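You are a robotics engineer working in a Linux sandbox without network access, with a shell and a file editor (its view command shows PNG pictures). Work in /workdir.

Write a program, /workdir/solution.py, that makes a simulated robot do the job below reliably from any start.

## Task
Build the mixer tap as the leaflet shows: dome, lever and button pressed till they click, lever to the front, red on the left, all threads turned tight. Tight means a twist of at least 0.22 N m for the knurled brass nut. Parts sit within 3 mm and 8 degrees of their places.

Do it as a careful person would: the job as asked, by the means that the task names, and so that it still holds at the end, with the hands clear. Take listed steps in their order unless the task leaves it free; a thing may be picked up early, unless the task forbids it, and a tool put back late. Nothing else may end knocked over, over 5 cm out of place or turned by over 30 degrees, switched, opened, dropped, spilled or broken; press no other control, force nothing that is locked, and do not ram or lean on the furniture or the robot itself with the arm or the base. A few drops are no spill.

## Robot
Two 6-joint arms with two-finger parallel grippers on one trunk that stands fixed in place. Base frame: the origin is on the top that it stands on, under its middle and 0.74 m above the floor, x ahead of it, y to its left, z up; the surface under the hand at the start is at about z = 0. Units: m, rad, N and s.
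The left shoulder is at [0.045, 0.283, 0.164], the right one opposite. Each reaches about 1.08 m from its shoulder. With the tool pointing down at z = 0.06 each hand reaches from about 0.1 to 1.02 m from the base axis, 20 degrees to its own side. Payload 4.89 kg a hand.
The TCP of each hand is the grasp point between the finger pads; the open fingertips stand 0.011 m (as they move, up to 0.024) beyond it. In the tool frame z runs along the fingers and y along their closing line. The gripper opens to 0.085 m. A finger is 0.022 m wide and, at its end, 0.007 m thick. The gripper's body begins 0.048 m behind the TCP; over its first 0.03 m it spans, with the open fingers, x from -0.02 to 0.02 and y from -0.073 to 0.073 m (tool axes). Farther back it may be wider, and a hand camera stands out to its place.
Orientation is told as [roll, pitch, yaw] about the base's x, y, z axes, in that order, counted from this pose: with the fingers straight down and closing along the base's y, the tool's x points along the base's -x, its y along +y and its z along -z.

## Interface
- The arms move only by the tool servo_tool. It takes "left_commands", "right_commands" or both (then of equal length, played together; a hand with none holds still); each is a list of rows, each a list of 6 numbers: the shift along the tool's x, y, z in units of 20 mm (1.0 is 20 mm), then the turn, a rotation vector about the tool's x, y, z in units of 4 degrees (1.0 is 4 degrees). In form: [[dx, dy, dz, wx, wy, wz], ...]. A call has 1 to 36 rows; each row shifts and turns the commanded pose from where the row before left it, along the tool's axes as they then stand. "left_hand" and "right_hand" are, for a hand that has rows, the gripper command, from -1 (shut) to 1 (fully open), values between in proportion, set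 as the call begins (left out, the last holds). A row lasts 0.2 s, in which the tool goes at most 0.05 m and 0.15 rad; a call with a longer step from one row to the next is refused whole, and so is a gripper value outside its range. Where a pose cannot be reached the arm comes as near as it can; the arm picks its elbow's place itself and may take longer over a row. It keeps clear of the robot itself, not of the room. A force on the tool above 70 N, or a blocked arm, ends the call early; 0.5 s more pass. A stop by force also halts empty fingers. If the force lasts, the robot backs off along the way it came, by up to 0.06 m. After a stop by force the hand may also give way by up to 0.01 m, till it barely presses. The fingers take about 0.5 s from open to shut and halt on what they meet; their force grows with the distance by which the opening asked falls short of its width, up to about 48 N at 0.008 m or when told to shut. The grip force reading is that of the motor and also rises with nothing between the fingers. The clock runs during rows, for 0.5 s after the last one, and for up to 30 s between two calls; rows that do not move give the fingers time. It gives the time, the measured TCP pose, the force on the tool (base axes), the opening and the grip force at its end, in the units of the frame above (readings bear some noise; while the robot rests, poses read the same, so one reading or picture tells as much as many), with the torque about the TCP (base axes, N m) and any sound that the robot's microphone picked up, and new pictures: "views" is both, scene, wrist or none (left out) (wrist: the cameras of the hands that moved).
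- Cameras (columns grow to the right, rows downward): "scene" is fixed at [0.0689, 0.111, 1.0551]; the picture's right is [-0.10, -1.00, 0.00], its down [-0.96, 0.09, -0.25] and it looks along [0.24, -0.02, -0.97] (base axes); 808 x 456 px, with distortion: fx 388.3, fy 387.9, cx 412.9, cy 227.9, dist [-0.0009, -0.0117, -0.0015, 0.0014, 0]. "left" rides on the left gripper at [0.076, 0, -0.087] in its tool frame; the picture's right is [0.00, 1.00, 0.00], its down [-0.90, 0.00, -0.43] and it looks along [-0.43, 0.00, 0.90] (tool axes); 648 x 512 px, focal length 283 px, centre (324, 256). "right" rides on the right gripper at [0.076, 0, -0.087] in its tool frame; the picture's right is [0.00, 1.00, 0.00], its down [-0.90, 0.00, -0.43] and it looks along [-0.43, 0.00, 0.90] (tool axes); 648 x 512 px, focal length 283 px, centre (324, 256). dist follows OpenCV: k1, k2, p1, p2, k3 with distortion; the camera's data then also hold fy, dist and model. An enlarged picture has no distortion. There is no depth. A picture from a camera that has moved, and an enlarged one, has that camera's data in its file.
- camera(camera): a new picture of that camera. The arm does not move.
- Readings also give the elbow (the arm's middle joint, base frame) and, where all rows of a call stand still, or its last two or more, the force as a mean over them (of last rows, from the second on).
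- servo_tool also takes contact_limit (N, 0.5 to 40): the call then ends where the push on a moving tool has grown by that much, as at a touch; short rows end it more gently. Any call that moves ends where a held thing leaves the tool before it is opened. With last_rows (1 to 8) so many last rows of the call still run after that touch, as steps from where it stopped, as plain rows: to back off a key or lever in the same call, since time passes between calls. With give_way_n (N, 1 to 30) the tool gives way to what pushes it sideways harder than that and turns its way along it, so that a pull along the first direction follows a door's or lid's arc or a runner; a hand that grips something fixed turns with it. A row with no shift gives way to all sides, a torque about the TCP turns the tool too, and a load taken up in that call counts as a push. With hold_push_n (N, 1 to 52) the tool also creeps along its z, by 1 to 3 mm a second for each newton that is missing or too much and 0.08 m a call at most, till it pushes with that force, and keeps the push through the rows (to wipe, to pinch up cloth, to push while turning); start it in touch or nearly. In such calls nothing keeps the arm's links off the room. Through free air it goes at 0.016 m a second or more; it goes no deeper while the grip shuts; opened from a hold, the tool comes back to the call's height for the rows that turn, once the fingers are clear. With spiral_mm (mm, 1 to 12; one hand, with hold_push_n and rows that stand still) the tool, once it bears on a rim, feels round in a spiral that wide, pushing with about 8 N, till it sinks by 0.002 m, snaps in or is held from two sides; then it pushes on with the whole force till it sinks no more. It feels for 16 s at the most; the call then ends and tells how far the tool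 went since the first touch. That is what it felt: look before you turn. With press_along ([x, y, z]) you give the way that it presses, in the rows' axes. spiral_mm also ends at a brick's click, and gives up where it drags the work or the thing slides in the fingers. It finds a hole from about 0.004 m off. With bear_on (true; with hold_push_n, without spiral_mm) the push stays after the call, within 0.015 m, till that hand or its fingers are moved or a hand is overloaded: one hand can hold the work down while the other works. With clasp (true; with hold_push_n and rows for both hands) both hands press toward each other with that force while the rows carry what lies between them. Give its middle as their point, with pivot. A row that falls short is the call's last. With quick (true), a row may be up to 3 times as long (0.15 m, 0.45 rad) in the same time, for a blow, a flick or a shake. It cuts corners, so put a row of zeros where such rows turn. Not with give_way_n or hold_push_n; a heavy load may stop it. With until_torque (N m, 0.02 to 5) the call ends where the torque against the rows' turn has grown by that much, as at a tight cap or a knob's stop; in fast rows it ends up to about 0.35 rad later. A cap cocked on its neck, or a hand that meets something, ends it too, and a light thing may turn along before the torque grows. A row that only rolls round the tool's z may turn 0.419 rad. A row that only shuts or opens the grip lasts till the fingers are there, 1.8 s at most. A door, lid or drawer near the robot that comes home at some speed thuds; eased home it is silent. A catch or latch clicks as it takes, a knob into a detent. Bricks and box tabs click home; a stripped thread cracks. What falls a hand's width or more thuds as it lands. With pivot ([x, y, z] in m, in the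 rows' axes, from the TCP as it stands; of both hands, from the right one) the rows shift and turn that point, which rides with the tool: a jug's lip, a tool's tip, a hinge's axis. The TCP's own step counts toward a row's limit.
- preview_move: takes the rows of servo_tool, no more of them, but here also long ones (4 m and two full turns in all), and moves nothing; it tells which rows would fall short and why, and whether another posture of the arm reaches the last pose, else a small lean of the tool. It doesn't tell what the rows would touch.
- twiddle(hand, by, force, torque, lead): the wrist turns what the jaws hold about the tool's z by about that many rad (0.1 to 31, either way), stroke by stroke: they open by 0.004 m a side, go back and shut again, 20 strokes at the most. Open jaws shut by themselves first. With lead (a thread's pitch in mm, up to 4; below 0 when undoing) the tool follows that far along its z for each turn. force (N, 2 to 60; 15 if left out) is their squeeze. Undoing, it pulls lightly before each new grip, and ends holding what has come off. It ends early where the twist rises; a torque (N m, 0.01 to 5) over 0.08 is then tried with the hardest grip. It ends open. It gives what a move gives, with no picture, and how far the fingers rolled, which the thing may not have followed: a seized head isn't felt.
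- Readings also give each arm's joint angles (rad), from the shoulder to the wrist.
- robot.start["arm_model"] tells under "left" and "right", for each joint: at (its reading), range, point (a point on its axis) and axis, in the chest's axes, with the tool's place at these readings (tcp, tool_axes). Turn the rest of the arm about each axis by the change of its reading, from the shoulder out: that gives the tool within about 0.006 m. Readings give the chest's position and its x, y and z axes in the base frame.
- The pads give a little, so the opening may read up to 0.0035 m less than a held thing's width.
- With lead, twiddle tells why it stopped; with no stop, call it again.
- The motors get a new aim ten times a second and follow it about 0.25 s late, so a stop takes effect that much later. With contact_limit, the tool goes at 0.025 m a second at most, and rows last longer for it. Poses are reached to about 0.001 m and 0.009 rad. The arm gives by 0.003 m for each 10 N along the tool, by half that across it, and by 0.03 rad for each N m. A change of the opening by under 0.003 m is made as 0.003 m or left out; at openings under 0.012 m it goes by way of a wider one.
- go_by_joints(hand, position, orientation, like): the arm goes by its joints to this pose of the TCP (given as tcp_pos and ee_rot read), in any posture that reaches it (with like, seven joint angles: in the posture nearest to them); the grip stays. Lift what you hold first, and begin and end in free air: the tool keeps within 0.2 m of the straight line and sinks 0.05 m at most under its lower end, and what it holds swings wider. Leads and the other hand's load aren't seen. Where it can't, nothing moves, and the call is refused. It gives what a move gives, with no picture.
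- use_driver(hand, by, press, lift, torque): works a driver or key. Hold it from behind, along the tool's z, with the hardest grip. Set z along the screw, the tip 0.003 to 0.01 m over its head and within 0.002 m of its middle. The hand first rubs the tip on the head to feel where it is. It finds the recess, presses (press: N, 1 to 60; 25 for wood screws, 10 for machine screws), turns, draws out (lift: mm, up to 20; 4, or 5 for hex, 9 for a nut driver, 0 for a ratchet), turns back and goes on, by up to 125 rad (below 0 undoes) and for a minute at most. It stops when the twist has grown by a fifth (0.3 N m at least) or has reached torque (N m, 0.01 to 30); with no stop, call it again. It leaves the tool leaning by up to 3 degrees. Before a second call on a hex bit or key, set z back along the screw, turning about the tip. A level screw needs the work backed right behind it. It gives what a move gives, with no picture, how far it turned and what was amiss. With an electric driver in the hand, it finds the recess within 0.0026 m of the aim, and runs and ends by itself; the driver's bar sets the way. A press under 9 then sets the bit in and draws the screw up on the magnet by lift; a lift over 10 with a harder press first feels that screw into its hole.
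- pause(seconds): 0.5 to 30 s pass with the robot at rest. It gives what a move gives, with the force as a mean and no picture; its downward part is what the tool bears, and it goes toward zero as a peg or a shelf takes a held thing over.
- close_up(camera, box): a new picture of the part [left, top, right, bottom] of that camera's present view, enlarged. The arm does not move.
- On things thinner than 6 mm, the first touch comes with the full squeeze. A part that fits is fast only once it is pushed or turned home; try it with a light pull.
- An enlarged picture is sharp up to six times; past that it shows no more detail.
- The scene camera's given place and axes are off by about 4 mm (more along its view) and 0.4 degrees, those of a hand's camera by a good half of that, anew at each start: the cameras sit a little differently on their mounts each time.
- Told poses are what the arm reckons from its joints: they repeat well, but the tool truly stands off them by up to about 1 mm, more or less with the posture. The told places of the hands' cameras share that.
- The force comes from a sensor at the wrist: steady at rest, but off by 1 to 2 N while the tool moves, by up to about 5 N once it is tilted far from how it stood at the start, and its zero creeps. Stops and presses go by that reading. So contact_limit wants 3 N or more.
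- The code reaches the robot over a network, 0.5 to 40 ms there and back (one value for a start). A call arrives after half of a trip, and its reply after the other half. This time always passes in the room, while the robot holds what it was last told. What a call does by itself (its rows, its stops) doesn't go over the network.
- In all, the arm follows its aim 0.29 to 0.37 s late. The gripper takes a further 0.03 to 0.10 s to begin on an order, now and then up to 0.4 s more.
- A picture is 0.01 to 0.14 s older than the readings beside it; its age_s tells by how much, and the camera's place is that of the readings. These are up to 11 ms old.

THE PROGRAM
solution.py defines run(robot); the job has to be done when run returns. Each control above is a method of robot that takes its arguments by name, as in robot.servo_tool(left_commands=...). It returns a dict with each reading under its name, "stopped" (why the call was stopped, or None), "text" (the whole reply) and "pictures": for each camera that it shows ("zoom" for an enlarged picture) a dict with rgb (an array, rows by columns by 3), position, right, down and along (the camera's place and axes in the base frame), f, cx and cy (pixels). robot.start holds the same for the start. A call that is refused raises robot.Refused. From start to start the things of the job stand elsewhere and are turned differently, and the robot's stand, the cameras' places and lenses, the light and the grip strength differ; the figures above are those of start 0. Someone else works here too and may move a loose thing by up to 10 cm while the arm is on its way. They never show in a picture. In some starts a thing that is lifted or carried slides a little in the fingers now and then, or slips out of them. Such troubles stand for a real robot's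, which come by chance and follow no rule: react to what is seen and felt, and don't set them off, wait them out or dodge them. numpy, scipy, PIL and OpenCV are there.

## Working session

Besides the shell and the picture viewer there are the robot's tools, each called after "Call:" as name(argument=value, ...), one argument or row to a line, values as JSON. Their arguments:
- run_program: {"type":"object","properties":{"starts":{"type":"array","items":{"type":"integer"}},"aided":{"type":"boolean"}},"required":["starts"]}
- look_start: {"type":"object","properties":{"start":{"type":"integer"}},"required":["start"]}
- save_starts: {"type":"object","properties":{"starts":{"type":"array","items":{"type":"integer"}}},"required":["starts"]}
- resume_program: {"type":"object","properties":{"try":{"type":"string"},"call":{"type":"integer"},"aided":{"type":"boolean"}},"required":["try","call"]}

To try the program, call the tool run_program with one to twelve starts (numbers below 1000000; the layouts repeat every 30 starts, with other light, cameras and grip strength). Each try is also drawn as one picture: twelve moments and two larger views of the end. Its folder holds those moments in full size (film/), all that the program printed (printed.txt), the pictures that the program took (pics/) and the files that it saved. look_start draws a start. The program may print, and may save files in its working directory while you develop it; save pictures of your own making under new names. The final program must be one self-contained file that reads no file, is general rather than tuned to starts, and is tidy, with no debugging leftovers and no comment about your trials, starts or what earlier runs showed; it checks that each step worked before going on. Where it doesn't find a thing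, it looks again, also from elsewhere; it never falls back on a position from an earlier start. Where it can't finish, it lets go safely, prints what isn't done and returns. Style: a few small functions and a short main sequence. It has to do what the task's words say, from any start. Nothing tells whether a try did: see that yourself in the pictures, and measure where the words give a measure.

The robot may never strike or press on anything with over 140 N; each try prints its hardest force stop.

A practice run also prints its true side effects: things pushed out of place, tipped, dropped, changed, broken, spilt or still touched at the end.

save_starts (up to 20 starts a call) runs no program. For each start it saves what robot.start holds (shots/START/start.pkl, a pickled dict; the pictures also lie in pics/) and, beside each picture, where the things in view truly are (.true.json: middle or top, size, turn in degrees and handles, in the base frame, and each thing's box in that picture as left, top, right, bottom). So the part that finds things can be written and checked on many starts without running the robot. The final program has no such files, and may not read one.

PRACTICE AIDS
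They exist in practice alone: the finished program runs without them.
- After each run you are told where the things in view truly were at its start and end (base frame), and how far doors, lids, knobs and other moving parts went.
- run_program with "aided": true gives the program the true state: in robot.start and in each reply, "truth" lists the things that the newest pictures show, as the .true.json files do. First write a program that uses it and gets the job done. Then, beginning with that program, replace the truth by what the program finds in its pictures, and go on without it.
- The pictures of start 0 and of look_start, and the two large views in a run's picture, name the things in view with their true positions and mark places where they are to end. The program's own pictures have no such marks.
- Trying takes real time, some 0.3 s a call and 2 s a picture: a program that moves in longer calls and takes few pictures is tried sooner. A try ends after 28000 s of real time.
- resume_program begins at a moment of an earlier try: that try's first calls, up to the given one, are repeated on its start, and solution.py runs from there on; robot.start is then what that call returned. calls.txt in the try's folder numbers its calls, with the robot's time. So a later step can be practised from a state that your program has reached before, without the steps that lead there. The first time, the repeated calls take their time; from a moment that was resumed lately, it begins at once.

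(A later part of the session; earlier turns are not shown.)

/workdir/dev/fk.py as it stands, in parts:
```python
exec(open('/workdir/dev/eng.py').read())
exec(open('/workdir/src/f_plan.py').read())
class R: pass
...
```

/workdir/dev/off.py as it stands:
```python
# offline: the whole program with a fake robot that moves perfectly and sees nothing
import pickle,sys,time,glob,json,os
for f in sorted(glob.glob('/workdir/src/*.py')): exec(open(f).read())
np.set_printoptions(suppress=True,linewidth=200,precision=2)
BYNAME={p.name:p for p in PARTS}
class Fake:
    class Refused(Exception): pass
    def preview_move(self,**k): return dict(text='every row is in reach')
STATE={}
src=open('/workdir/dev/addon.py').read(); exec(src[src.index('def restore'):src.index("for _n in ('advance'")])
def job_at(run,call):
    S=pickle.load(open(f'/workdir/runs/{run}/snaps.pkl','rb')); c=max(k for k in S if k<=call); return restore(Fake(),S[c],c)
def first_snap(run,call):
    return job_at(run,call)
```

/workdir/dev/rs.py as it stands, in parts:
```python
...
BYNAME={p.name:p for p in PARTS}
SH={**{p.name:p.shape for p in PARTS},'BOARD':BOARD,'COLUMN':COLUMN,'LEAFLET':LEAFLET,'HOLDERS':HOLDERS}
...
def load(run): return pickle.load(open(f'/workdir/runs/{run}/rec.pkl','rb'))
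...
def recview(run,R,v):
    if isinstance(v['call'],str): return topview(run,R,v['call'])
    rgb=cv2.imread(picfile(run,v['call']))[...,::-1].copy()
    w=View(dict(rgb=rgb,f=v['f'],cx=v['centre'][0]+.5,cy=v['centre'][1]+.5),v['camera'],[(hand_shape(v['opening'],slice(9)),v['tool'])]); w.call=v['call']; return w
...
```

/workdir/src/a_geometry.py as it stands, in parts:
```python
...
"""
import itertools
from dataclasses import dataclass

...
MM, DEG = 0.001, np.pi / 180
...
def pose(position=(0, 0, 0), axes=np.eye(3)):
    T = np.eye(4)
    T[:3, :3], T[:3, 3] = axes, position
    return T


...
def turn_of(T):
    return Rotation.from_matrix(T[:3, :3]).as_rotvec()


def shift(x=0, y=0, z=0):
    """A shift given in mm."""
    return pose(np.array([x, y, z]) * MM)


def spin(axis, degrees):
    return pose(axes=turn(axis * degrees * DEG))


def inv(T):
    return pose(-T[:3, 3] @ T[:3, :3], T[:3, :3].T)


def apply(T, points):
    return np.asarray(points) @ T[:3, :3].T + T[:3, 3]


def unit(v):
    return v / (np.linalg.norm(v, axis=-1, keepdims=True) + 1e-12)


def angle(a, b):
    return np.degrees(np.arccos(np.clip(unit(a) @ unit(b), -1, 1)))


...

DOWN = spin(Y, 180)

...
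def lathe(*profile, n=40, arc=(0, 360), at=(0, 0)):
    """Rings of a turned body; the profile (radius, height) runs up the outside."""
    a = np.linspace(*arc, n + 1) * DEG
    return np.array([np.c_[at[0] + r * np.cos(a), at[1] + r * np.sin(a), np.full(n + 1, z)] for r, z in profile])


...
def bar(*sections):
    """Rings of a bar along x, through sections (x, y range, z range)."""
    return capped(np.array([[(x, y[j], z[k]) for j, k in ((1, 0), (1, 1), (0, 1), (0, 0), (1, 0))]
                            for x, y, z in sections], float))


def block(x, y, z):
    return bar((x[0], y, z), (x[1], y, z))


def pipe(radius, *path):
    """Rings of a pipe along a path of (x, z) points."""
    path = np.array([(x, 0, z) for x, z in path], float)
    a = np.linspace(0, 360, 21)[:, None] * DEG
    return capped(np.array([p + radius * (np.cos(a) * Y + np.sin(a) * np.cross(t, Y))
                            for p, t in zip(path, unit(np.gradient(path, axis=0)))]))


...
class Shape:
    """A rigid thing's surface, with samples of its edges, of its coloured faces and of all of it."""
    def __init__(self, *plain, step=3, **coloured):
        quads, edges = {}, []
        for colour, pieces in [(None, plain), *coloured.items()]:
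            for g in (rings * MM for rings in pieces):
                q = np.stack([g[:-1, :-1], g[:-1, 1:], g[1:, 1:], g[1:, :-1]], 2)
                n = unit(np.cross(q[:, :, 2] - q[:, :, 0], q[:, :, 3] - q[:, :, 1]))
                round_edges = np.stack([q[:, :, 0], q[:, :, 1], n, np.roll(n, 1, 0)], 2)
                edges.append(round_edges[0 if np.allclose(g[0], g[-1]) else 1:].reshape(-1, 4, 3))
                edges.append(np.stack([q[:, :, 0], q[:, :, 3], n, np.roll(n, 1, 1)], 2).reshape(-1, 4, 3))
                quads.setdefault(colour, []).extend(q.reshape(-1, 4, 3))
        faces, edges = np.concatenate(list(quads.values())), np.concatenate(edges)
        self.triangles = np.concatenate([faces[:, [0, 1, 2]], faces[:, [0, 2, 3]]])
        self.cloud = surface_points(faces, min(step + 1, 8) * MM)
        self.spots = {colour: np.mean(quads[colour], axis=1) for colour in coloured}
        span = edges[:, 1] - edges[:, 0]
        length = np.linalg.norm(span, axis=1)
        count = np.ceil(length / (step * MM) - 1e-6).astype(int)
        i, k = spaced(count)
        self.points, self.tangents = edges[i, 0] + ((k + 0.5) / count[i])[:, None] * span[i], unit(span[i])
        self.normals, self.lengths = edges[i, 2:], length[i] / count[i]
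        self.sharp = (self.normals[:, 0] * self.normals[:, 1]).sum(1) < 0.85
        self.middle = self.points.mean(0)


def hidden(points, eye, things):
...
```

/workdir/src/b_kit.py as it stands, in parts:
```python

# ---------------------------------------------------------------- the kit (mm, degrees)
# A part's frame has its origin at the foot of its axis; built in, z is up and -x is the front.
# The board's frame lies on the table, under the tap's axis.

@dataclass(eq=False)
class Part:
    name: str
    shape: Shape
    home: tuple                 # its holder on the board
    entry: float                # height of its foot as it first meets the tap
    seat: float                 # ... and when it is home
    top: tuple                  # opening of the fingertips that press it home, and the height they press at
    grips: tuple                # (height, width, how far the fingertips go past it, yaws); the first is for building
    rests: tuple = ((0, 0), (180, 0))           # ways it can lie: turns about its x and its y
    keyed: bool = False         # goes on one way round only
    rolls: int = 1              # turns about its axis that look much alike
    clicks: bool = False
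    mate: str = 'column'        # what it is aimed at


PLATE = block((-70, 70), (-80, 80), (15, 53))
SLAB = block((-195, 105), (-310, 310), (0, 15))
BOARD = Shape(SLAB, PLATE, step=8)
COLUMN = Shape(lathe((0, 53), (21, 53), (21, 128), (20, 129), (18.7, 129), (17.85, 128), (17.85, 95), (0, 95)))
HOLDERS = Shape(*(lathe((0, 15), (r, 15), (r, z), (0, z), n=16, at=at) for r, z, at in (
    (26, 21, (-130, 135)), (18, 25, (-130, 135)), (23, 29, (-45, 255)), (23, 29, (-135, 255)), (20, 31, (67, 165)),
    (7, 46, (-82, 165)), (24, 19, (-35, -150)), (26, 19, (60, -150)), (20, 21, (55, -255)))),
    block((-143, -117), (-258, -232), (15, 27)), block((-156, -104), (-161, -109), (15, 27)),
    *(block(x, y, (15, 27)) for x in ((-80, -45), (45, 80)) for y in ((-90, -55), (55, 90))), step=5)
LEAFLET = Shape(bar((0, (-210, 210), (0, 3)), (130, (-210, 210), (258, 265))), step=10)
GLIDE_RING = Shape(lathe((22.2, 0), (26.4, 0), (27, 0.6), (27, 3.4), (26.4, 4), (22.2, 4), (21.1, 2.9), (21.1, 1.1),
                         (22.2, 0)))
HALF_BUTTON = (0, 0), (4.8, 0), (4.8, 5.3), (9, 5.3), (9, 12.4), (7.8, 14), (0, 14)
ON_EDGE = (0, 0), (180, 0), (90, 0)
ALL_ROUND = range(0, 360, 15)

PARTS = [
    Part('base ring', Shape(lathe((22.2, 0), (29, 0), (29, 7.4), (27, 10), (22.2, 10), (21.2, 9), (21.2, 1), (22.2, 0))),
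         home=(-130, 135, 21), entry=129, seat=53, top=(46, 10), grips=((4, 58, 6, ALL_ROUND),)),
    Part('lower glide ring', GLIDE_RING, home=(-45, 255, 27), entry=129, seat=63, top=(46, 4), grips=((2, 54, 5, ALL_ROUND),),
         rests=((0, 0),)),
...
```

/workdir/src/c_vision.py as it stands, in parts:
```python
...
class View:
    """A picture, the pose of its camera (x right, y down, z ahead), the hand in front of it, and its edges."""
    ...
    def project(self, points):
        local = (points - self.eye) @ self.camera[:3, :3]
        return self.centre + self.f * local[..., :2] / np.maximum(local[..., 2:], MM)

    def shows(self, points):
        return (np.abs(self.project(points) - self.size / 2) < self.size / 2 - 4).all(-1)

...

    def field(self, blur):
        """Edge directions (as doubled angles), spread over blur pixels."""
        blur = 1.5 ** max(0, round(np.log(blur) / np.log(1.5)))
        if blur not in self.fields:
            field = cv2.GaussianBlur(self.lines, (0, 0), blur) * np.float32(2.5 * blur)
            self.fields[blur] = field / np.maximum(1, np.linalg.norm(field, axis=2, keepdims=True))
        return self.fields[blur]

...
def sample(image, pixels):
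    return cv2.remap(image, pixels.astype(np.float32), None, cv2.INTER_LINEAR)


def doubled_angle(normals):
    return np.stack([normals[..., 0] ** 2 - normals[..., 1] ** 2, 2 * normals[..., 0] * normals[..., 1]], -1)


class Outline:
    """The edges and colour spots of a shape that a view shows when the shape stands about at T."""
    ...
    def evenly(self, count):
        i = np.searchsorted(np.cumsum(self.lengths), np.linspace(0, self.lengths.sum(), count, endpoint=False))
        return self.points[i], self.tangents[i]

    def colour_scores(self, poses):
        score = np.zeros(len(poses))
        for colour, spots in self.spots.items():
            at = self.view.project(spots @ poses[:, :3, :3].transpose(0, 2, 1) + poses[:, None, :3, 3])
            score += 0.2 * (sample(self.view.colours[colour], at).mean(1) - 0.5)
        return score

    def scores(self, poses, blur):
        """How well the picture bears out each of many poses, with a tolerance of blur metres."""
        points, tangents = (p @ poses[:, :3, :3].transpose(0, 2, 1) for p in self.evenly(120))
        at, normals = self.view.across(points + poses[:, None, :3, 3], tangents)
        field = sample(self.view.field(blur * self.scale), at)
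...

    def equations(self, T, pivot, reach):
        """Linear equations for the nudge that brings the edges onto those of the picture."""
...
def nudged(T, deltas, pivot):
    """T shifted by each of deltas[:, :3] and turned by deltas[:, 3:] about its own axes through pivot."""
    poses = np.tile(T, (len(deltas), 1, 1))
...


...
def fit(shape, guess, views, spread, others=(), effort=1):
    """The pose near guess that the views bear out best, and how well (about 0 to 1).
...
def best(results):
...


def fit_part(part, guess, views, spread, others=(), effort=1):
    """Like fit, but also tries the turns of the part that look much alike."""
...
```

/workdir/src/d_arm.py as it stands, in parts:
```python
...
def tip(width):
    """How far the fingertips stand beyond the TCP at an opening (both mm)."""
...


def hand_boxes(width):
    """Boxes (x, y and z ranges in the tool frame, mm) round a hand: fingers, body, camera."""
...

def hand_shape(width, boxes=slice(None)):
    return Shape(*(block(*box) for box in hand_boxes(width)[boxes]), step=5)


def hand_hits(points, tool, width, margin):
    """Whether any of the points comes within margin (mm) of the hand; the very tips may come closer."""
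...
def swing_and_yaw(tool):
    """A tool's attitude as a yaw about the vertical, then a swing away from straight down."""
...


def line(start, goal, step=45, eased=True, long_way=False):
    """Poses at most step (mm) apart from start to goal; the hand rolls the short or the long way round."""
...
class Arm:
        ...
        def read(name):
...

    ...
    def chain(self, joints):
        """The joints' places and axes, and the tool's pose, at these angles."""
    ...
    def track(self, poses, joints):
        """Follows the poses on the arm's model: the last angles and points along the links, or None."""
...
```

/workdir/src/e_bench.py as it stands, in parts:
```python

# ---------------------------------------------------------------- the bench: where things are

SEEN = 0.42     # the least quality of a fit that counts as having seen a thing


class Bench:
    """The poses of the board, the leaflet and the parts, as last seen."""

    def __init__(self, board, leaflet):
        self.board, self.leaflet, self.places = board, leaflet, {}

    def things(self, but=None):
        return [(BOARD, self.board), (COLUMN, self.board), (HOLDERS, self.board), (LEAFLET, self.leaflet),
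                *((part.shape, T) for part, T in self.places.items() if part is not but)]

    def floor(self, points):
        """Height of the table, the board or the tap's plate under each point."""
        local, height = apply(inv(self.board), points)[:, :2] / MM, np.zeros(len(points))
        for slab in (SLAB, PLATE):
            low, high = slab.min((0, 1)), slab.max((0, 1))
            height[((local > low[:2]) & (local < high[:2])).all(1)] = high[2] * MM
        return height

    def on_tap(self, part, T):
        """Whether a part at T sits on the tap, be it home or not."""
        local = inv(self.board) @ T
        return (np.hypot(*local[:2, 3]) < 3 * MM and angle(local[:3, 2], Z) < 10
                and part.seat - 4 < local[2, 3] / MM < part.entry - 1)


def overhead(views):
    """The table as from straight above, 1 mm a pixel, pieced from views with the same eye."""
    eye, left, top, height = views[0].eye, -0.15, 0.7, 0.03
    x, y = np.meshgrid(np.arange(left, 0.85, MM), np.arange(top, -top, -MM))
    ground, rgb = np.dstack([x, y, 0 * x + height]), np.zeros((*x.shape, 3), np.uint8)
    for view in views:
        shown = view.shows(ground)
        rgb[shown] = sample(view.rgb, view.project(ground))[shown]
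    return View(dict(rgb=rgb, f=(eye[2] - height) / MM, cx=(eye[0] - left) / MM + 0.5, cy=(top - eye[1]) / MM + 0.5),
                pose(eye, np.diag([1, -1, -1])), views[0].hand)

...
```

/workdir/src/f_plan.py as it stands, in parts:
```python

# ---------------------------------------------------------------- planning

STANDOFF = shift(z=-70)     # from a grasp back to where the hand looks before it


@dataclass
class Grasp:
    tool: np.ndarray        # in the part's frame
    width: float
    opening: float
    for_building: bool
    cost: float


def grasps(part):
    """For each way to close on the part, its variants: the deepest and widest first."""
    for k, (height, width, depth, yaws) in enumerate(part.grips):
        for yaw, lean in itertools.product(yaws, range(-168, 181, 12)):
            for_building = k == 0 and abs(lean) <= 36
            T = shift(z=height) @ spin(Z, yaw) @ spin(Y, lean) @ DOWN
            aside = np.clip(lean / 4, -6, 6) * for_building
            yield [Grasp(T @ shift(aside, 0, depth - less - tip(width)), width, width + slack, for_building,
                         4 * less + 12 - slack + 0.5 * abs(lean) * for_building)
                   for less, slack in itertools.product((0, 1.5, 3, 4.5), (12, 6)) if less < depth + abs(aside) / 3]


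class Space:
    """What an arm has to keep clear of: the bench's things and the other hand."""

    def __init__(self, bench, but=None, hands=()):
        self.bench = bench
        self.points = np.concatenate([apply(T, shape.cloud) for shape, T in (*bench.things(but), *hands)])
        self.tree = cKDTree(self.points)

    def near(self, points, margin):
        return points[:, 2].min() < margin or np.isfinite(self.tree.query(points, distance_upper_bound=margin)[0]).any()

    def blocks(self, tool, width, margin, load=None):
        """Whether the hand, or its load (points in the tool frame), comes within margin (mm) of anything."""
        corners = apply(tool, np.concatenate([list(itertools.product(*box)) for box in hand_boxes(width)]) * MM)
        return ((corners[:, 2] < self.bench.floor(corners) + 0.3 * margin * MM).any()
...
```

```bash
cd /workdir; cat > /tmp/a.py <<'E'
exec(open('/workdir/dev/off.py').read())
job=job_at('023_start8',60)
L,R=job.arms
print(L.chain(L.joints)[0], L.joints)
for n in range(30):
    st=pickle.load(open(f'/workdir/shots/{n}/start.pkl','rb'))
    T={}
    for f in glob.glob(f'/workdir/shots/{n}/pics/*.true.json'):
        t=json.load(open(f)); t=t if isinstance(t,list) else t['things']
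        for x in t: T[x['name']]=x
    b=T.get('tap body')
    print(n,b and b['centre'][:2],b and b['yaw'],st['left_elbow'],st['left_tcp_pos'],st['right_tcp_pos'], [ (x['centre'][:2],x['yaw']) for x in T.values() if 'leaflet' in x['name']], 'cart', T['tap cartridge']['centre'] if 'tap cartridge' in T else None)
E
python /tmp/a.py
```

```text
[[ 0.06  0.42  0.16]
 [-0.05  0.33  0.16]
 [-0.05  0.33  0.16]
 [-0.05  0.54  0.56]
 [ 0.2   0.25  0.64]
 [ 0.1   0.16  0.64]
 [ 0.16  0.09  0.54]] [ 0.88 -0.39  0.    1.75  1.35  1.57  0.64]
0 [0.335, 0.02] -90.0 [0.0361, 0.4149, 0.5881] [0.5085, 0.237, 0.3987] [0.5271, -0.1918, 0.3159] [([0.578, 0.045], -90.0)] cart [0.156, 0.076, 0.046]
1 [0.385, 0.07] -90.0 [0.057, 0.4128, 0.5889] [0.5207, 0.2106, 0.3053] [0.5054, -0.2438, 0.3104] [([0.639, -0.008], -91.0)] cart [0.199, -0.158, 0.046]
2 [0.385, 0.02] -90.0 [0.0309, 0.4161, 0.588] [0.507, 0.2399, 0.3224] [0.6276, -0.2994, 0.3028] [([0.645, -0.065], -95.0)] cart [0.23, 0.076, 0.046]
3 [0.385, 0.02] -90.0 [0.0561, 0.414, 0.5891] [0.4622, 0.1099, 0.3735] [0.467, -0.3102, 0.3505] [([0.632, -0.074], -96.0)] cart [0.308, -0.21, 0.046]
4 None None [-0.003, 0.3999, 0.5839] [0.5042, 0.3722, 0.3327] [0.5248, -0.1981, 0.3773] [([0.581, 0.124], -83.0)] cart [0.22, -0.017, 0.046]
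5 [0.385, 0.02] -90.0 [0.117, 0.404, 0.5849] [0.5835, 0.2051, 0.3174] [0.5059, -0.2423, 0.4012] [([0.639, 0.104], -84.0)] cart [0.198, -0.072, 0.046]
6 [0.335, -0.03] -90.0 [0.104, 0.388, 0.5859] [0.4724, 0.0446, 0.4034] [0.5532, -0.5421, 0.3769] [([0.573, -0.071], -89.0)] cart [0.185, 0.024, 0.046]
7 [0.385, -0.03] -90.0 [0.156, 0.3721, 0.575] [0.5573, 0.0628, 0.3605] [0.5922, -0.3769, 0.3703] [([0.631, 0.037], -85.0)] cart [0.306, -0.265, 0.046]
8 [0.285, -0.03] -90.0 [0.1621, 0.3671, 0.573] [0.5588, 0.0508, 0.3522] [0.4848, -0.3433, 0.3532] [([0.556, -0.101], -88.0)] cart [0.095, -0.162, 0.046]
9 [0.335, 0.02] -90.0 [0.0771, 0.4089, 0.5889] [0.5302, 0.1837, 0.3877] [0.6417, -0.4094, 0.3074] [([0.589, 0.015], -92.0)] cart [0.149, -0.203, 0.046]
10 None None [0.1151, 0.411, 0.585] [0.6024, 0.2691, 0.3405] [0.5222, -0.2057, 0.379] [([0.604, -0.101], -88.0)] cart [0.477, -0.004, 0.017]
11 [0.385, -0.08] -90.0 [0.158, 0.3701, 0.5749] [0.5584, 0.0581, 0.32] [0.4718, -0.4566, 0.3181] [([0.644, -0.187], -88.0)] cart [0.211, -0.205, 0.046]
12 [0.335, -0.03] -90.0 [0.1138, 0.3961, 0.5849] [0.5461, 0.1289, 0.3247] [0.4778, -0.2942, 0.4005] [([0.574, -0.113], -85.0)] cart [0.161, -0.063, 0.046]
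13 [0.335, 0.02] -90.0 [0.0769, 0.4091, 0.5891] [0.5298, 0.184, 0.3018] [0.6535, -0.3268, 0.3178] [([0.554, -0.042], -90.0)] cart [0.086, -0.14, 0.018]
14 None None [0.0889, 0.4131, 0.5881] [0.5805, 0.2869, 0.3277] [0.5062, -0.2416, 0.3803] [([0.572, -0.06], -87.0)] cart [0.153, 0.06, 0.046]
15 [0.385, 0.02] -90.0 [0.0929, 0.404, 0.588] [0.5381, 0.1593, 0.3274] [0.5266, -0.3512, 0.3767] [([0.651, 0.11], -89.0)] cart [0.48, -0.337, 0.017]
16 [0.335, 0.02] -90.0 [0.082, 0.41, 0.588] [0.554, 0.2218, 0.3304] [0.4687, -0.3084, 0.3892] [([0.589, 0.008], -85.0)] cart [0.079, -0.16, 0.017]
17 [0.385, 0.07] -90.0 [0.157, 0.4159, 0.5781] [0.6522, 0.3063, 0.3013] [0.5867, -0.1011, 0.3026] [([0.631, 0.062], -87.0)] cart [0.127, 0.006, 0.019]
18 [0.335, 0.07] -90.0 [-0.036, 0.406, 0.578] [0.4638, 0.3163, 0.3457] [0.5556, -0.0775, 0.3404] [([0.59, 0.128], -92.0)] cart [0.141, 0.051, 0.046]
19 [0.385, 0.02] -90.0 [0.0601, 0.4128, 0.589] [0.5225, 0.2038, 0.3783] [0.533, -0.1749, 0.3591] [([0.615, 0.115], -87.0)] cart [0.257, 0.05, 0.046]
20 [0.385, 0.02] -90.0 [0.1029, 0.401, 0.586] [0.5422, 0.1442, 0.3453] [0.5515, -0.2762, 0.3466] [([0.648, -0.049], -92.0)] cart [0.194, -0.143, 0.046]
21 [0.335, 0.02] -90.0 [0.0662, 0.412, 0.589] [0.5445, 0.2416, 0.3421] [0.5361, -0.1657, 0.3206] [([0.585, 0.008], -96.0)] cart [0.197, 0.011, 0.046]
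22 [0.385, 0.02] -90.0 [0.0451, 0.4149, 0.5889] [0.515, 0.2224, 0.3236] [0.5377, -0.1604, 0.3536] [([0.628, 0.081], -88.0)] cart [0.193, 0.059, 0.046]
23 [0.385, 0.07] -90.0 [-0.0299, 0.394, 0.579] [0.4737, 0.3695, 0.3924] [0.5467, -0.1275, 0.302] [([0.645, 0.045], -89.0)] cart [0.196, 0.134, 0.046]
24 [0.335, -0.03] -90.0 [0.0721, 0.4109, 0.589] [0.5283, 0.1894, 0.3584] [0.4958, -0.2629, 0.379] [([0.6, -0.088], -88.0)] cart [0.211, -0.1, 0.046]
25 [0.385, 0.07] -90.0 [0.0152, 0.416, 0.5871] [0.4977, 0.2586, 0.3526] [0.4978, -0.2594, 0.3766] [([0.643, 0.109], -96.0)] cart [0.228, -0.114, 0.046]
26 [0.335, 0.02] -90.0 [0.0829, 0.412, 0.5881] [0.5661, 0.2662, 0.3935] [0.5408, -0.1489, 0.3681] [([0.605, -0.102], -87.0)] cart [0.081, 0.055, 0.018]
27 [0.335, 0.02] -90.0 [0.053, 0.4141, 0.5889] [0.5187, 0.2142, 0.3827] [0.5883, -0.2547, 0.332] [([0.59, -0.016], -97.0)] cart [0.191, -0.041, 0.046]
28 [0.335, -0.03] -90.0 [0.0959, 0.4029, 0.5871] [0.5389, 0.156, 0.3788] [0.4967, -0.2619, 0.3888] [([0.579, 0.049], -89.0)] cart None
29 [0.335, 0.07] -90.0 [0.085, 0.4169, 0.5881] [0.5911, 0.3765, 0.3596] [0.5546, -0.0873, 0.3475] [([0.588, 0.045], -89.0)] cart [0.189, 0.036, 0.046]
```

```bash
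cd /workdir; cp -r src /workdir/dev/src_v23; python - <<'E'
import re
def sub(path, old, new, count=1):
    s=open(path).read(); assert s.count(old)>=1, (path, old); open(path,'w').write(s.replace(old,new,count))
open('src/b_kit.py','w').write('''

# ---------------------------------------------------------------- the kit (mm, degrees)
# A part's frame has its origin at the foot of its axis; built in, z is up and -x is the front.
# The board's frame lies on the table, under the tap's axis.

@dataclass
class Grip:
    """Where the fingers can close on a part: along y of a frame that may be turned by yaws about its z."""
    frame: np.ndarray
    width: float
    depth: float                # how far the fingertips go past the frame's origin
    yaws: tuple = tuple(range(0, 360, 15))


@dataclass(eq=False)
class Part:
    name: str
    shape: Shape
    home: tuple                 # its holder on the board
    entry: float                # height of its foot as it first meets the tap
    seat: float                 # ... and when it is home
    top: tuple                  # opening of the fingertips that press it home, and the height they press at
    grips: list                 # the first is for building
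    rests: tuple = ((0, 0), (180, 0), (90, 0))      # ways it can lie: turns about its x and its y
    keyed: bool = False         # goes on one way round only
    rolls: int = 1              # turns about its axis that look much alike
    clicks: bool = False
    mate: str = 'column'        # what it is aimed at


def peg(at, radius, top, *disc):
    """A holder's peg, on a disc (radius, height) if it has one."""
    foot = [(disc[0], 15), disc, (radius, disc[1])] if disc else [(radius, 15)]
    return lathe((0, 15), *foot, (radius, top), (0, top), n=24, at=at)


def glide_ring(name, home, seat):
    shape = Shape(lathe((22.2, 0), (26.5, 0), (27.1, 0.6), (27.1, 3.4), (26.5, 4), (22.2, 4), (21.15, 2.9),
                        (21.15, 1.1), (22.2, 0)))
    return Part(name, shape, home, entry=129, seat=seat, top=(46, 4), grips=[Grip(shift(z=2), 54, 5)], rests=((0, 0),))


BOARD = Shape(block((-195, 105), (-310, 310), (0, 15)), block((-70, 70), (-80, 80), (15, 53)), step=8)
COLUMN = Shape(lathe((0, 53), (21, 53), (21, 128), (20, 129), (18.7, 129), (17.85, 128), (17.85, 95), (0, 95)))
HOLDERS = Shape(peg((-130, 135), 20, 26, 24, 21), peg((-45, 255), 19.5, 32, 23, 27), peg((-135, 255), 19.5, 32, 23, 27),
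                peg((67, 165), 20, 45), peg((-73, 166), 7.5, 45), peg((-35, -150), 18.5, 23, 23, 19),
                peg((60, -150), 22.6, 23, 26.8, 19), peg((55, -255), 3.7, 29, 16.6, 21),
                block((-142, -118), (-257, -233), (15, 27)), block((-157, -103), (-162, -108), (15, 23)),
                lathe((18.4, 23.1), (18.4, 23.2), (18.3, 23.2), n=24, at=(-130, -135)),
                *(block(x, y, (15, 27)) for x in ((-80, -45), (45, 80)) for y in ((-90, -55), (55, 90))), step=4)
LEAFLET = Shape(bar((0, (-210, 210), (0, 3)), (130, (-210, 210), (258, 265))), step=10)
HALF_BUTTON = (0, 0), (4.8, 0), (4.8, 5.3), (9.04, 5.3), (9.04, 12.4), (7.83, 14), (0, 14)
HANDLE = shift(-40, 0, 20.1) @ spin(Y, 100.7)

PARTS = [
    Part('base ring',
         Shape(lathe((22.2, 0), (29, 0), (29, 7.4), (27, 10), (22.2, 10), (21.2, 9), (21.2, 1), (22.2, 0))),
         home=(-130, 135, 21), entry=129, seat=53, top=(46, 10), grips=[Grip(shift(z=4), 58, 6)]),
    glide_ring('lower glide ring', home=(-45, 255, 27), seat=63),
    Part('spout',
         Shape(lathe((22.5, 0), (26.3, 0), (27, 0.7), (27, 43.3), (26.3, 44), (22.5, 44), (21.2, 42.7), (21.2, 1.3),
                     (22.5, 0)),
               pipe(10, (-24, 22), (-40, 22), (-46, 23.3), (-132, 56.3), (-140, 57.5), (-146, 54.5), (-149, 48),
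                    (-149, 31))),
         home=(67, 165, 15), entry=129, seat=67, top=(46, 44), keyed=True,
         grips=[Grip(shift(z=38), 54, 5, (90, 270)), Grip(shift(-62, 0, 29.4) @ spin(Y, 111), 20, 9)],
         rests=((0, 0), (0, -12), (0, -23), (90, 0), (-90, 0), (180, -12))),
    glide_ring('upper glide ring', home=(-135, 255, 27), seat=111),
    Part('cartridge',
         Shape(lathe((12, 33), (12, 43), (11, 44), (0, 44)),
               lathe((6.36, 43), (6.36, 60.7), (4.7, 62), (0, 62), n=4, arc=(45, 405)),
               blue=[lathe((0, 0), (16.5, 0), (17.5, 1), (17.5, 34), (12, 34), (0, 34))],
               red=[block((-20.5, -17.4), (-2.4, 2.4), (27, 34))]),
         home=(-130, -135, 15), entry=129, seat=95, top=(0, 62), keyed=True, rolls=8, rests=((0, 0), (90, 0)),
         grips=[Grip(shift(z=54), 9, 8, (0, 90, 180, 270)), Grip(shift(z=14), 35, 13)]),
    Part('nut',
         Shape(lathe((21.7, 0), (24.25, 0), (24.95, 1), (24.95, 13.8), (24.25, 15), (12.8, 15), (12.8, 12), (20.7, 12),
                     (20.7, 1), (21.7, 0))),
         home=(-35, -150, 19), entry=129, seat=117.5, top=(34, 15), grips=[Grip(shift(z=7.5), 49.5, 6)]),
    Part('dome',
         Shape(lathe((26, 0), (28.5, 0), (28.5, 15.5), (27.2, 19), (25, 22), (20, 24.8), (13.4, 25.4), (13.4, 23.4),
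                     (22, 22), (26, 15), (26, 0))),
         home=(60, -150, 19), entry=132.5, seat=116.5, top=(28, 25), clicks=True, mate='nut',
         grips=[Grip(shift(z=8), 57, 6.5)]),
    Part('lever',
         Shape(lathe((0, 0), (20.45, 0), (21.85, 1.3), (21.85, 20.5), (21.25, 22.4), (19.15, 24), (5.1, 24), (5.1, 18),
                     (0, 18)),
               bar((-93, (-8, 8), (27.3, 33)), (-15, (-10.5, 10.5), (12, 19)))),
         home=(55, -255, 21), entry=157, seat=145, top=(0, 24), keyed=True, clicks=True, mate='cartridge',
         grips=[Grip(shift(z=12), 44, 7, (0, 180, 20, -20, 160, 200, 40, -40, 140, 220)),
                Grip(HANDLE, 19.5, 6, (0, 180)), Grip(HANDLE, 6.6, 9, (90, 270))],
         rests=((0, 0), (0, -18), (180, 8), (90, 0), (-90, 0))),
    Part('button',
         Shape(red=[lathe(*HALF_BUTTON, n=12, arc=(0, 180))], blue=[lathe(*HALF_BUTTON, n=12, arc=(180, 360))], step=1.5),
         home=(-130, -245, 22), entry=169, seat=164, top=(0, 14), keyed=True, rolls=8, clicks=True, mate='lever',
         grips=[Grip(shift(z=9), 18, 3.5), Grip(shift(z=2.5), 9.6, 2)]),
]
''')
E
cat > /tmp/a.py <<'E'
exec(open('/workdir/dev/rs.py').read())
# z bias of looks at home / on the tap with the new shapes
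import collections
D=collections.defaultdict(list)
for run in ['023_start1','023_start2','023_start4','023_start7','023_start9','023_start11','022_start3','022_start5']:
    R=load(run)
    for r in R:
        if r['kind']=='fit_part' and r['name'] in('nut','lever','button','lower glide ring','upper glide ring') and not np.allclose(r['views'][0]['tool'],np.eye(4)) and not isinstance(r['views'][0]['call'],str) and r['T'][2,3]<0.04:
            vs=[recview(run,R,v) for v in r['views']]; o=[(SH[n],U) for n,U in r['others'] if n in SH]
            p=BYNAME[r['name']]; T,q=fit_part(p,r['guess'],vs,r['spread'],o,r['effort'])
            D[r['name']].append((T[2,3]*1e3-p.home[2],r['T'][2,3]*1e3-p.home[2],q,r['q']))
for k,v in D.items(): v=np.array(v); print(k,len(v),'new',v[:,0].mean().round(2),v[:,0].std().round(2),'old',v[:,1].mean().round(2),v[:,1].std().round(2),'q',v[:,2].mean().round(2),v[:,3].mean().round(2))
E
sed -i 's/SLAB, PLATE/SLAB_, PLATE_/' src/e_bench.py; time python /tmp/a.py
```

```text
lower glide ring 16 new 0.28 0.35 old 0.8 0.34 q 0.78 0.8
nut 8 new -0.01 0.22 old 1.64 0.21 q 0.81 0.82
lever 8 new -0.26 0.44 old -0.52 0.42 q 0.64 0.64
button 9 new 0.2 0.34 old 0.93 0.38 q 0.98 0.98
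real	0m16.946s
user	0m16.453s
sys	0m0.897s
```

```bash
cd /workdir; cat > dev/ed.py <<'E'
def sub(path, old, new, count=1):
    path='/workdir/src/'+path if '/' not in path else path
    s=open(path).read(); assert s.count(old)>=1, (path, old); open(path,'w').write(s.replace(old,new,count))
def between(path, start, end, new):
    path='/workdir/src/'+path if '/' not in path else path
    s=open(path).read(); i=s.index(start); j=s.index(end,i+1) if end else len(s); open(path,'w').write(s[:i]+new+s[j:])
E
python - <<'E'
exec(open('dev/ed.py').read())
sub('a_geometry.py','import itertools\n','import copy\nimport functools\nimport itertools\n')
sub('a_geometry.py','''        self.middle = self.points.mean(0)
''','''        self.middle = self.points.mean(0)
        self.radius = np.linalg.norm(self.cloud - self.middle, axis=1).max()
''')
sub('c_vision.py','''    def field(self, blur):''','''    def without(self, things):
        """This view less the edges that known things account for; its mask known tells where those are."""
        view = copy.copy(self)
        view.known = np.zeros(self.rgb.shape[:2], np.uint8)
        for shape, T in things:
            outline = Outline(shape, T, self, things)
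            ends = outline.points[:, None] + np.array([[-0.5], [0.5]]) * (outline.tangents.T * outline.lengths).T[:, None]
            cv2.polylines(view.known, np.round(self.project(apply(T, ends))).astype(np.int32), False, 1,
                          round(np.clip(2 * MM * outline.scale, 4, 12)))
        view.lines, view.fields = self.lines * (1 - view.known[..., None]), {}
        return view

    def field(self, blur):''')
open('src/e_bench.py','w').write('''

# ---------------------------------------------------------------- the bench: where things are

SEEN = 0.42     # the least quality of a fit that counts as having seen a thing


def relief(*shapes):
    """The heights of the shapes' level faces, less their rims, on a grid of 1 mm with their origin in its middle."""
    heights = np.zeros((1000, 1000), np.float32)
    for corners in sorted(np.concatenate([shape.triangles for shape in shapes]), key=lambda t: t[:, 2].min()):
        cv2.fillConvexPoly(heights, np.round(corners[:, :2] / MM + 500).astype(np.int32), corners[:, 2].min())
    return cv2.erode(heights, np.ones((3, 3)))


RELIEF = relief(BOARD, HOLDERS)


class Bench:
    """The poses of the board, the leaflet and the parts, as last seen."""

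    def __init__(self, board, leaflet):
        self.board, self.leaflet, self.places, self.former = board, leaflet, {}, {}

    def forget(self, part):
        self.former[part] = self.places.pop(part)
        return self.former[part]

    def home(self, part):
        return self.board @ shift(*part.home)

    def things(self, but=None):
        return [(BOARD, self.board), (COLUMN, self.board), (HOLDERS, self.board), (LEAFLET, self.leaflet),
                *((part.shape, T) for part, T in self.places.items() if part is not but)]

    def above_floor(self, points):
        """How high each point is over the table, the board, a holder or the tap's plate."""
        local = apply(inv(self.board), points)
        x, y = np.clip(np.round(local[:, :2] / MM + 500).astype(int), 0, 999).T
        return local[:, 2] - RELIEF[y, x]

    def gap_under(self, part, T):
        return np.percentile(self.above_floor(apply(T, part.shape.cloud)), 2)

    def laid_down(self, part, T, ray=Z):
        """T moved along the ray till the part rests on what is under it."""
        for _ in range(2):
            T = pose(-ray / ray[2] * self.gap_under(part, T)) @ T
        return T

    def on_tap(self, part, T):
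        """Whether a part at T sits on the tap, be it home or not."""
        local = inv(self.board) @ T
        return (np.hypot(*local[:2, 3]) < 3 * MM and angle(local[:3, 2], Z) < 10
                and part.seat - 4 < local[2, 3] / MM < part.entry - 1)


def overhead(views):
    """The table as from straight above, 1 mm a pixel, pieced from views with the same eye."""
    eye, left, top, height = views[0].eye, -0.15, 0.7, 0.03
    x, y = np.meshgrid(np.arange(left, 0.85, MM), np.arange(top, -top, -MM))
    ground, rgb = np.dstack([x, y, 0 * x + height]), np.zeros((*x.shape, 3), np.uint8)
    for view in views:
        shown = view.shows(ground)
        rgb[shown] = sample(view.rgb, view.project(ground))[shown]
    return View(dict(rgb=rgb, f=(eye[2] - height) / MM, cx=(eye[0] - left) / MM + 0.5, cy=(top - eye[1]) / MM + 0.5),
                pose(eye, np.diag([1, -1, -1])), views[0].hand)


def attitudes(part):
    """The ways that a part may lie, with its middle at the origin, turned in steps that move its ends a little."""
    for x, y in part.rests:
        round_from_above = x % 180 == 0 and part.shape.radius < 0.05
        steps = 1 if round_from_above else int(max(24, part.shape.radius / 0.0015))
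        for k in range(steps):
            yield spin(Z, 360 * k / steps) @ spin(Y, y) @ spin(X, x) @ pose(-part.shape.middle)


def sightings(part, view, floor, low, high):
    """Slides the part's outlines over an overhead view, from corner low to corner high: the peaks' poses and scores."""
    cell, pad, layers = 0.003, 40, {}
    x, y = np.meshgrid(*(np.arange(a - pad * cell, b + pad * cell, cell) for a, b in zip(low, high)), indexing='ij')
    images = dict(zip('cs', cv2.split(view.field(2.5))), **view.colours)

    def layer(name, point):
        i, j, level = np.round(point / (cell, cell, 0.005)).astype(int) + (pad, pad, 0)
        if (name, level) not in layers:
            layers[name, level] = sample(images[name], view.project(np.dstack([x, y, 0 * x + level * 0.005])))
        return layers[name, level][i:len(x) - 2 * pad + i, j:x.shape[1] - 2 * pad + j]

    for T in attitudes(part):
        T = pose((0, 0, floor - apply(T, part.shape.cloud)[:, 2].min())) @ T
        outline = Outline(part.shape, pose(view.eye * (1, 1, 0)) @ T, view)
        points, tangents = outline.evenly(60)
        score = 0
        for point, (c, s) in zip(apply(T, points), doubled_angle(unit((tangents @ T[:3, :3].T)[:, 1::-1])).tolist()):
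            score += (c * layer('c', point) + s * layer('s', point)) / 60
        for colour, spots in outline.spots.items():
            score += 0.2 * sum(layer(colour, spot) for spot in apply(T, spots)) / len(spots)
        peaks = np.argwhere(score == cv2.dilate(score, np.ones((9, 9))))
        for i, j in peaks[np.argsort(-score[tuple(peaks.T)])[:12]]:
            yield pose((x[i + pad, j + pad], y[i + pad, j + pad], 0)) @ T, score[i, j]


def merit(part, T, bench, views):
    """How much speaks for a part at T: edges that nothing else accounts for, and that it is not sunk or afloat."""
    others, support, shown, whole, colours = bench.things(but=part), 0, 0, 1e-6, 0
    for view in views:
        outline = Outline(part.shape, T, view, others)
        if len(outline.points):
            new = sample(view.known, view.project(apply(T, outline.points))[None])[0] == 0
            support += outline.equations(T, part.shape.middle, 3)[2][new].sum()
            shown += outline.lengths[new].sum()
            colours += outline.colour_scores(T[None])[0] / len(views)
        whole += Outline(part.shape, T, view).lengths.sum()
    gap = 0 if bench.on_tap(part, T) else bench.gap_under(part, T)
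    return support / max(shown, 0.6 * whole) + colours - min(0.15, 15 * max(0, abs(gap) - 3 * MM))


def distinct(poses, count, differ):
    """The first so many poses that differ from all before them."""
    kept = []
    for T in poses:
        if all(differ(T, U) for U in kept):
            kept.append(T)
        if len(kept) == count:
            break
    return kept


def search(part, bench, tops, hunches=()):
    """Poses where overhead views may show the part, with their merits, the likeliest first; hunches are favoured."""
    def middle(T):
        return apply(T, part.shape.middle)

    def in_the_open(T):
        behind = apply(inv(bench.leaflet), middle(T))
        return behind[0] < 0 or abs(behind[1]) > 0.21

    others, tap = bench.things(but=part), bench.board[:2, 3]
    tops = [top.without(others) for top in tops]
    areas = (0.008, (-0.05, tap[1] - 0.6), (0.74, tap[1] + 0.6)), (0.053, tap - 0.08, tap + 0.08)
    found = [(score, T, top.eye) for top in tops for area in areas for T, score in sightings(part, top, *area)]
    found = [bench.laid_down(part, T, middle(T) - eye)
             for _, T, eye in sorted(found, key=lambda sighting: -sighting[0])[:1500] if in_the_open(T)]
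    leads = []
    for spot in distinct(found, 10, lambda T, U: np.linalg.norm(middle(T) - middle(U)) > 0.02):
        near = (T for T in found if np.linalg.norm(middle(T) - middle(spot)) < 0.02)
        fits = [fit(part.shape, T, tops, (7, 7, 7, 15, 12 * part.keyed), others)[0] for T in distinct(near, 3, turned)]
        leads.append(best((T, merit(part, T, bench, tops)) for T in fits))
    for hunch in hunches:
        T, _ = fit(part.shape, hunch, tops, (4, 4, 8, 12, 12 * part.keyed), others)
        leads.append((T, merit(part, T, bench, tops) + 0.1))
    return sorted(leads, key=lambda lead: -lead[1])


def identify(part, lead, bench, views):
    """The pose near a lead that close views bear out best, whichever way the part lies, and its merit."""
    others, at = bench.things(but=part), pose(apply(lead, part.shape.middle))
    views = [view.without(others) for view in views]
    nudges = np.random.default_rng(0).uniform(-1, 1, (500, 6)) * np.repeat([7 * MM, 10 * DEG], 3)
    rough = []
    for T in (bench.laid_down(part, at @ attitude) for attitude in attitudes(part)):
        outlines = [o for o in (Outline(part.shape, T, view) for view in views) if len(o.points) > 12]
        rough.append((T, np.max(sum(o.scores(nudged(T, nudges, part.shape.middle), 1.5 * MM) for o in outlines))))
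    guesses = distinct((T for T, _ in sorted(rough, key=lambda guess: -guess[1])), 6, turned)
    fits = [fit(part.shape, T, views, (9, 9, 9, 25, 15 * part.keyed), others, effort=3)[0] for T in (lead, *guesses)]
    fits = [fit_part(part, T, views, (2, 2, 2, 4, 4 * part.keyed), others)[0] for T in fits]
    return best((T, merit(part, T, bench, views)) for T in fits)
''')
sub('a_geometry.py','''DOWN = spin(Y, 180)''','''def turned(A, B):
    """Whether two poses clearly differ in attitude."""
    return np.linalg.norm(turn_of(inv(A) @ B)) > 25 * DEG


DOWN = spin(Y, 180)''')

open('src/f_plan.py','w').write('''

# ---------------------------------------------------------------- planning

STANDOFF = shift(z=-70)     # from a grasp back to where the hand looks before it
WALL = 0.64                 # from the board's middle to the wall at the table's left end


@dataclass(eq=False)
class Grasp:
    tool: np.ndarray        # in the part's frame
    width: float
    opening: float
    for_building: bool
    cost: float


@functools.cache
def grasps(part):
    """For each way to close on the part, its variants: the deepest, most central and widest first."""
    ways = []
    for grip in part.grips:
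        for yaw, lean in itertools.product(grip.yaws, range(-168, 181, 12)):
            for_building = grip is part.grips[0] and abs(lean) <= 36
            T = grip.frame @ spin(Z, yaw) @ spin(Y, lean) @ DOWN @ shift(z=grip.depth - tip(grip.width))
            side = np.sign(lean) * (1 if for_building else -1)
            variants = [Grasp(T @ shift(side * aside, 0, -less), grip.width, grip.width + slack, for_building,
                              4 * less + 1.5 * aside + 12 - slack + 0.5 * abs(lean) * for_building)
                        for less in np.arange(0, grip.depth - 0.5) for aside in (0, 4.5, 9) for slack in (12, 6)]
            ways.append(sorted(variants, key=lambda grasp: grasp.cost))
    return ways


@functools.cache
def fits_round(part, grasp):
    """Whether the open and the shut hand touch the part with nothing but the pads."""
    cloud = part.shape.cloud
    return not (hand_hits(cloud, grasp.tool, grasp.opening, 1) or hand_hits(cloud, grasp.tool, grasp.width + 2, 0))


def second_grasps(part, held, width):
    """The grasps for building that leave room for a hand that holds the part so."""
    def leaves_room(grasp):
        return not any(hand_hits(hand, grasp.tool @ shift(z=-back), grasp.opening, 3) for back in (0, 25, 50))

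    hand = apply(inv(held), hand_shape(width + 8).cloud)
    chosen = (next((grasp for grasp in variants[:12] if leaves_room(grasp) and fits_round(part, grasp)), None)
              for variants in grasps(part) if variants[0].for_building and variants[0].cost < 7)
    return [grasp for grasp in chosen if grasp]


class Space:
    """What an arm has to keep clear of: the bench's things, the wall and the other hand."""

    def __init__(self, bench, but=None, hands=()):
        self.bench, self.wall = bench, bench.board[1, 3] + WALL
        self.points = np.concatenate([apply(T, shape.cloud) for shape, T in (*bench.things(but), *hands)])
        self.tree = cKDTree(self.points)

    def near(self, points, margin):
        return points[:, 2].min() < margin or self.tree.query(points, distance_upper_bound=margin)[0].min() < margin

    def blocks(self, tool, width, margin, load=None):
        """Whether the hand, or its load (points in the tool frame), comes within margin (mm) of anything."""
        corners = apply(tool, hand_corners(width))
        return (self.bench.above_floor(corners).min() < 0.3 * margin * MM or corners[:, 1].max() > self.wall - 0.02
                or hand_hits(self.points, tool, width, margin)
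                or load is not None and self.near(apply(tool, load), margin * MM))

    def grasp_of(self, part, T, variants):
        """The first of the variants with room for the hand; its tips may just touch what the part lies on."""
        def has_room(grasp):
            steps = [(1.2, grasp.width), *((back, grasp.opening) for back in (1, 15, 30, 50, 70))]
            return not any(self.blocks(T @ grasp.tool @ shift(z=-back), width, 2) for back, width in steps)

        return next((grasp for grasp in variants if has_room(grasp) and fits_round(part, grasp)), None)

    def reach(self, arm, poses, joints):
        """The joint angles after the poses, if the arm's links stay clear."""
        last, links = arm.track(poses, joints) or (None, None)
        outmost = max(self.wall - 0.09, arm.chain(joints)[0][:, 1].max() + 0.005)
        return None if last is None or self.near(links, 0.065) or links[:, 1].max() > outmost else last

    def route(self, arm, start, joints, goal, width, load=None):
        """Up, across and down, no higher than need be: the poses and the last joint angles, or None."""
        for height in min(0.22, max(start[2, 3], goal[2, 3])) + np.arange(0, 0.3, 0.025):
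            a, b = (pose((*T[:2, 3], max(height, T[2, 3])), T[:3, :3]) for T in (start, goal))
            up, down = line(start, a), line(b, goal)
            for long_way in (False, True):
                across = line(a, b, long_way=long_way)
                last = self.reach(arm, up + across + down, joints)
                if last is None:
                    continue
                if any(self.blocks(T, width, 12, load) for T in across):
                    break
                return None if any(self.blocks(T, width, 2, load) for T in down) else (up + across + down, last)


def awkwardness(arm, tool):
    """How unwelcome a pose is to an arm; endless where its wrist would come too near its own base."""
    wrist = apply(tool, (0, 0, -0.242)) - arm.base
    if np.hypot(*wrist[:2]) < 0.22:
        return np.inf
    roll = np.degrees(swing_and_yaw(tool)[3]) + 40 * arm.sign
    return angle(tool[:3, 2], -Z) + 0.1 * abs((roll + 180) % 360 - 180) + 150 * max(0, -arm.sign * tool[1, 3])


def seat_tools(arm, part, board, held):
    """The hand's poses with the held part home, the handiest first."""
    yaws = (0,) if part.keyed else range(0, 360, 30)
    tools = [board @ shift(z=part.seat) @ spin(Z, yaw) @ inv(held) for yaw in yaws]
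    return sorted(tools, key=lambda tool: awkwardness(arm, tool) + 10 * np.linalg.norm(turn_of(tool @ inv(arm.aim))))


def load_of(part, held):
    return apply(held, part.shape.cloud[::3])
''')
sub('d_arm.py','''def hand_shape(width''','''@functools.lru_cache(64)
def hand_corners(width):
    return np.concatenate([list(itertools.product(*box)) for box in hand_boxes(width)]) * MM


def hand_shape(width''')
E
```

```text
(no output)
```

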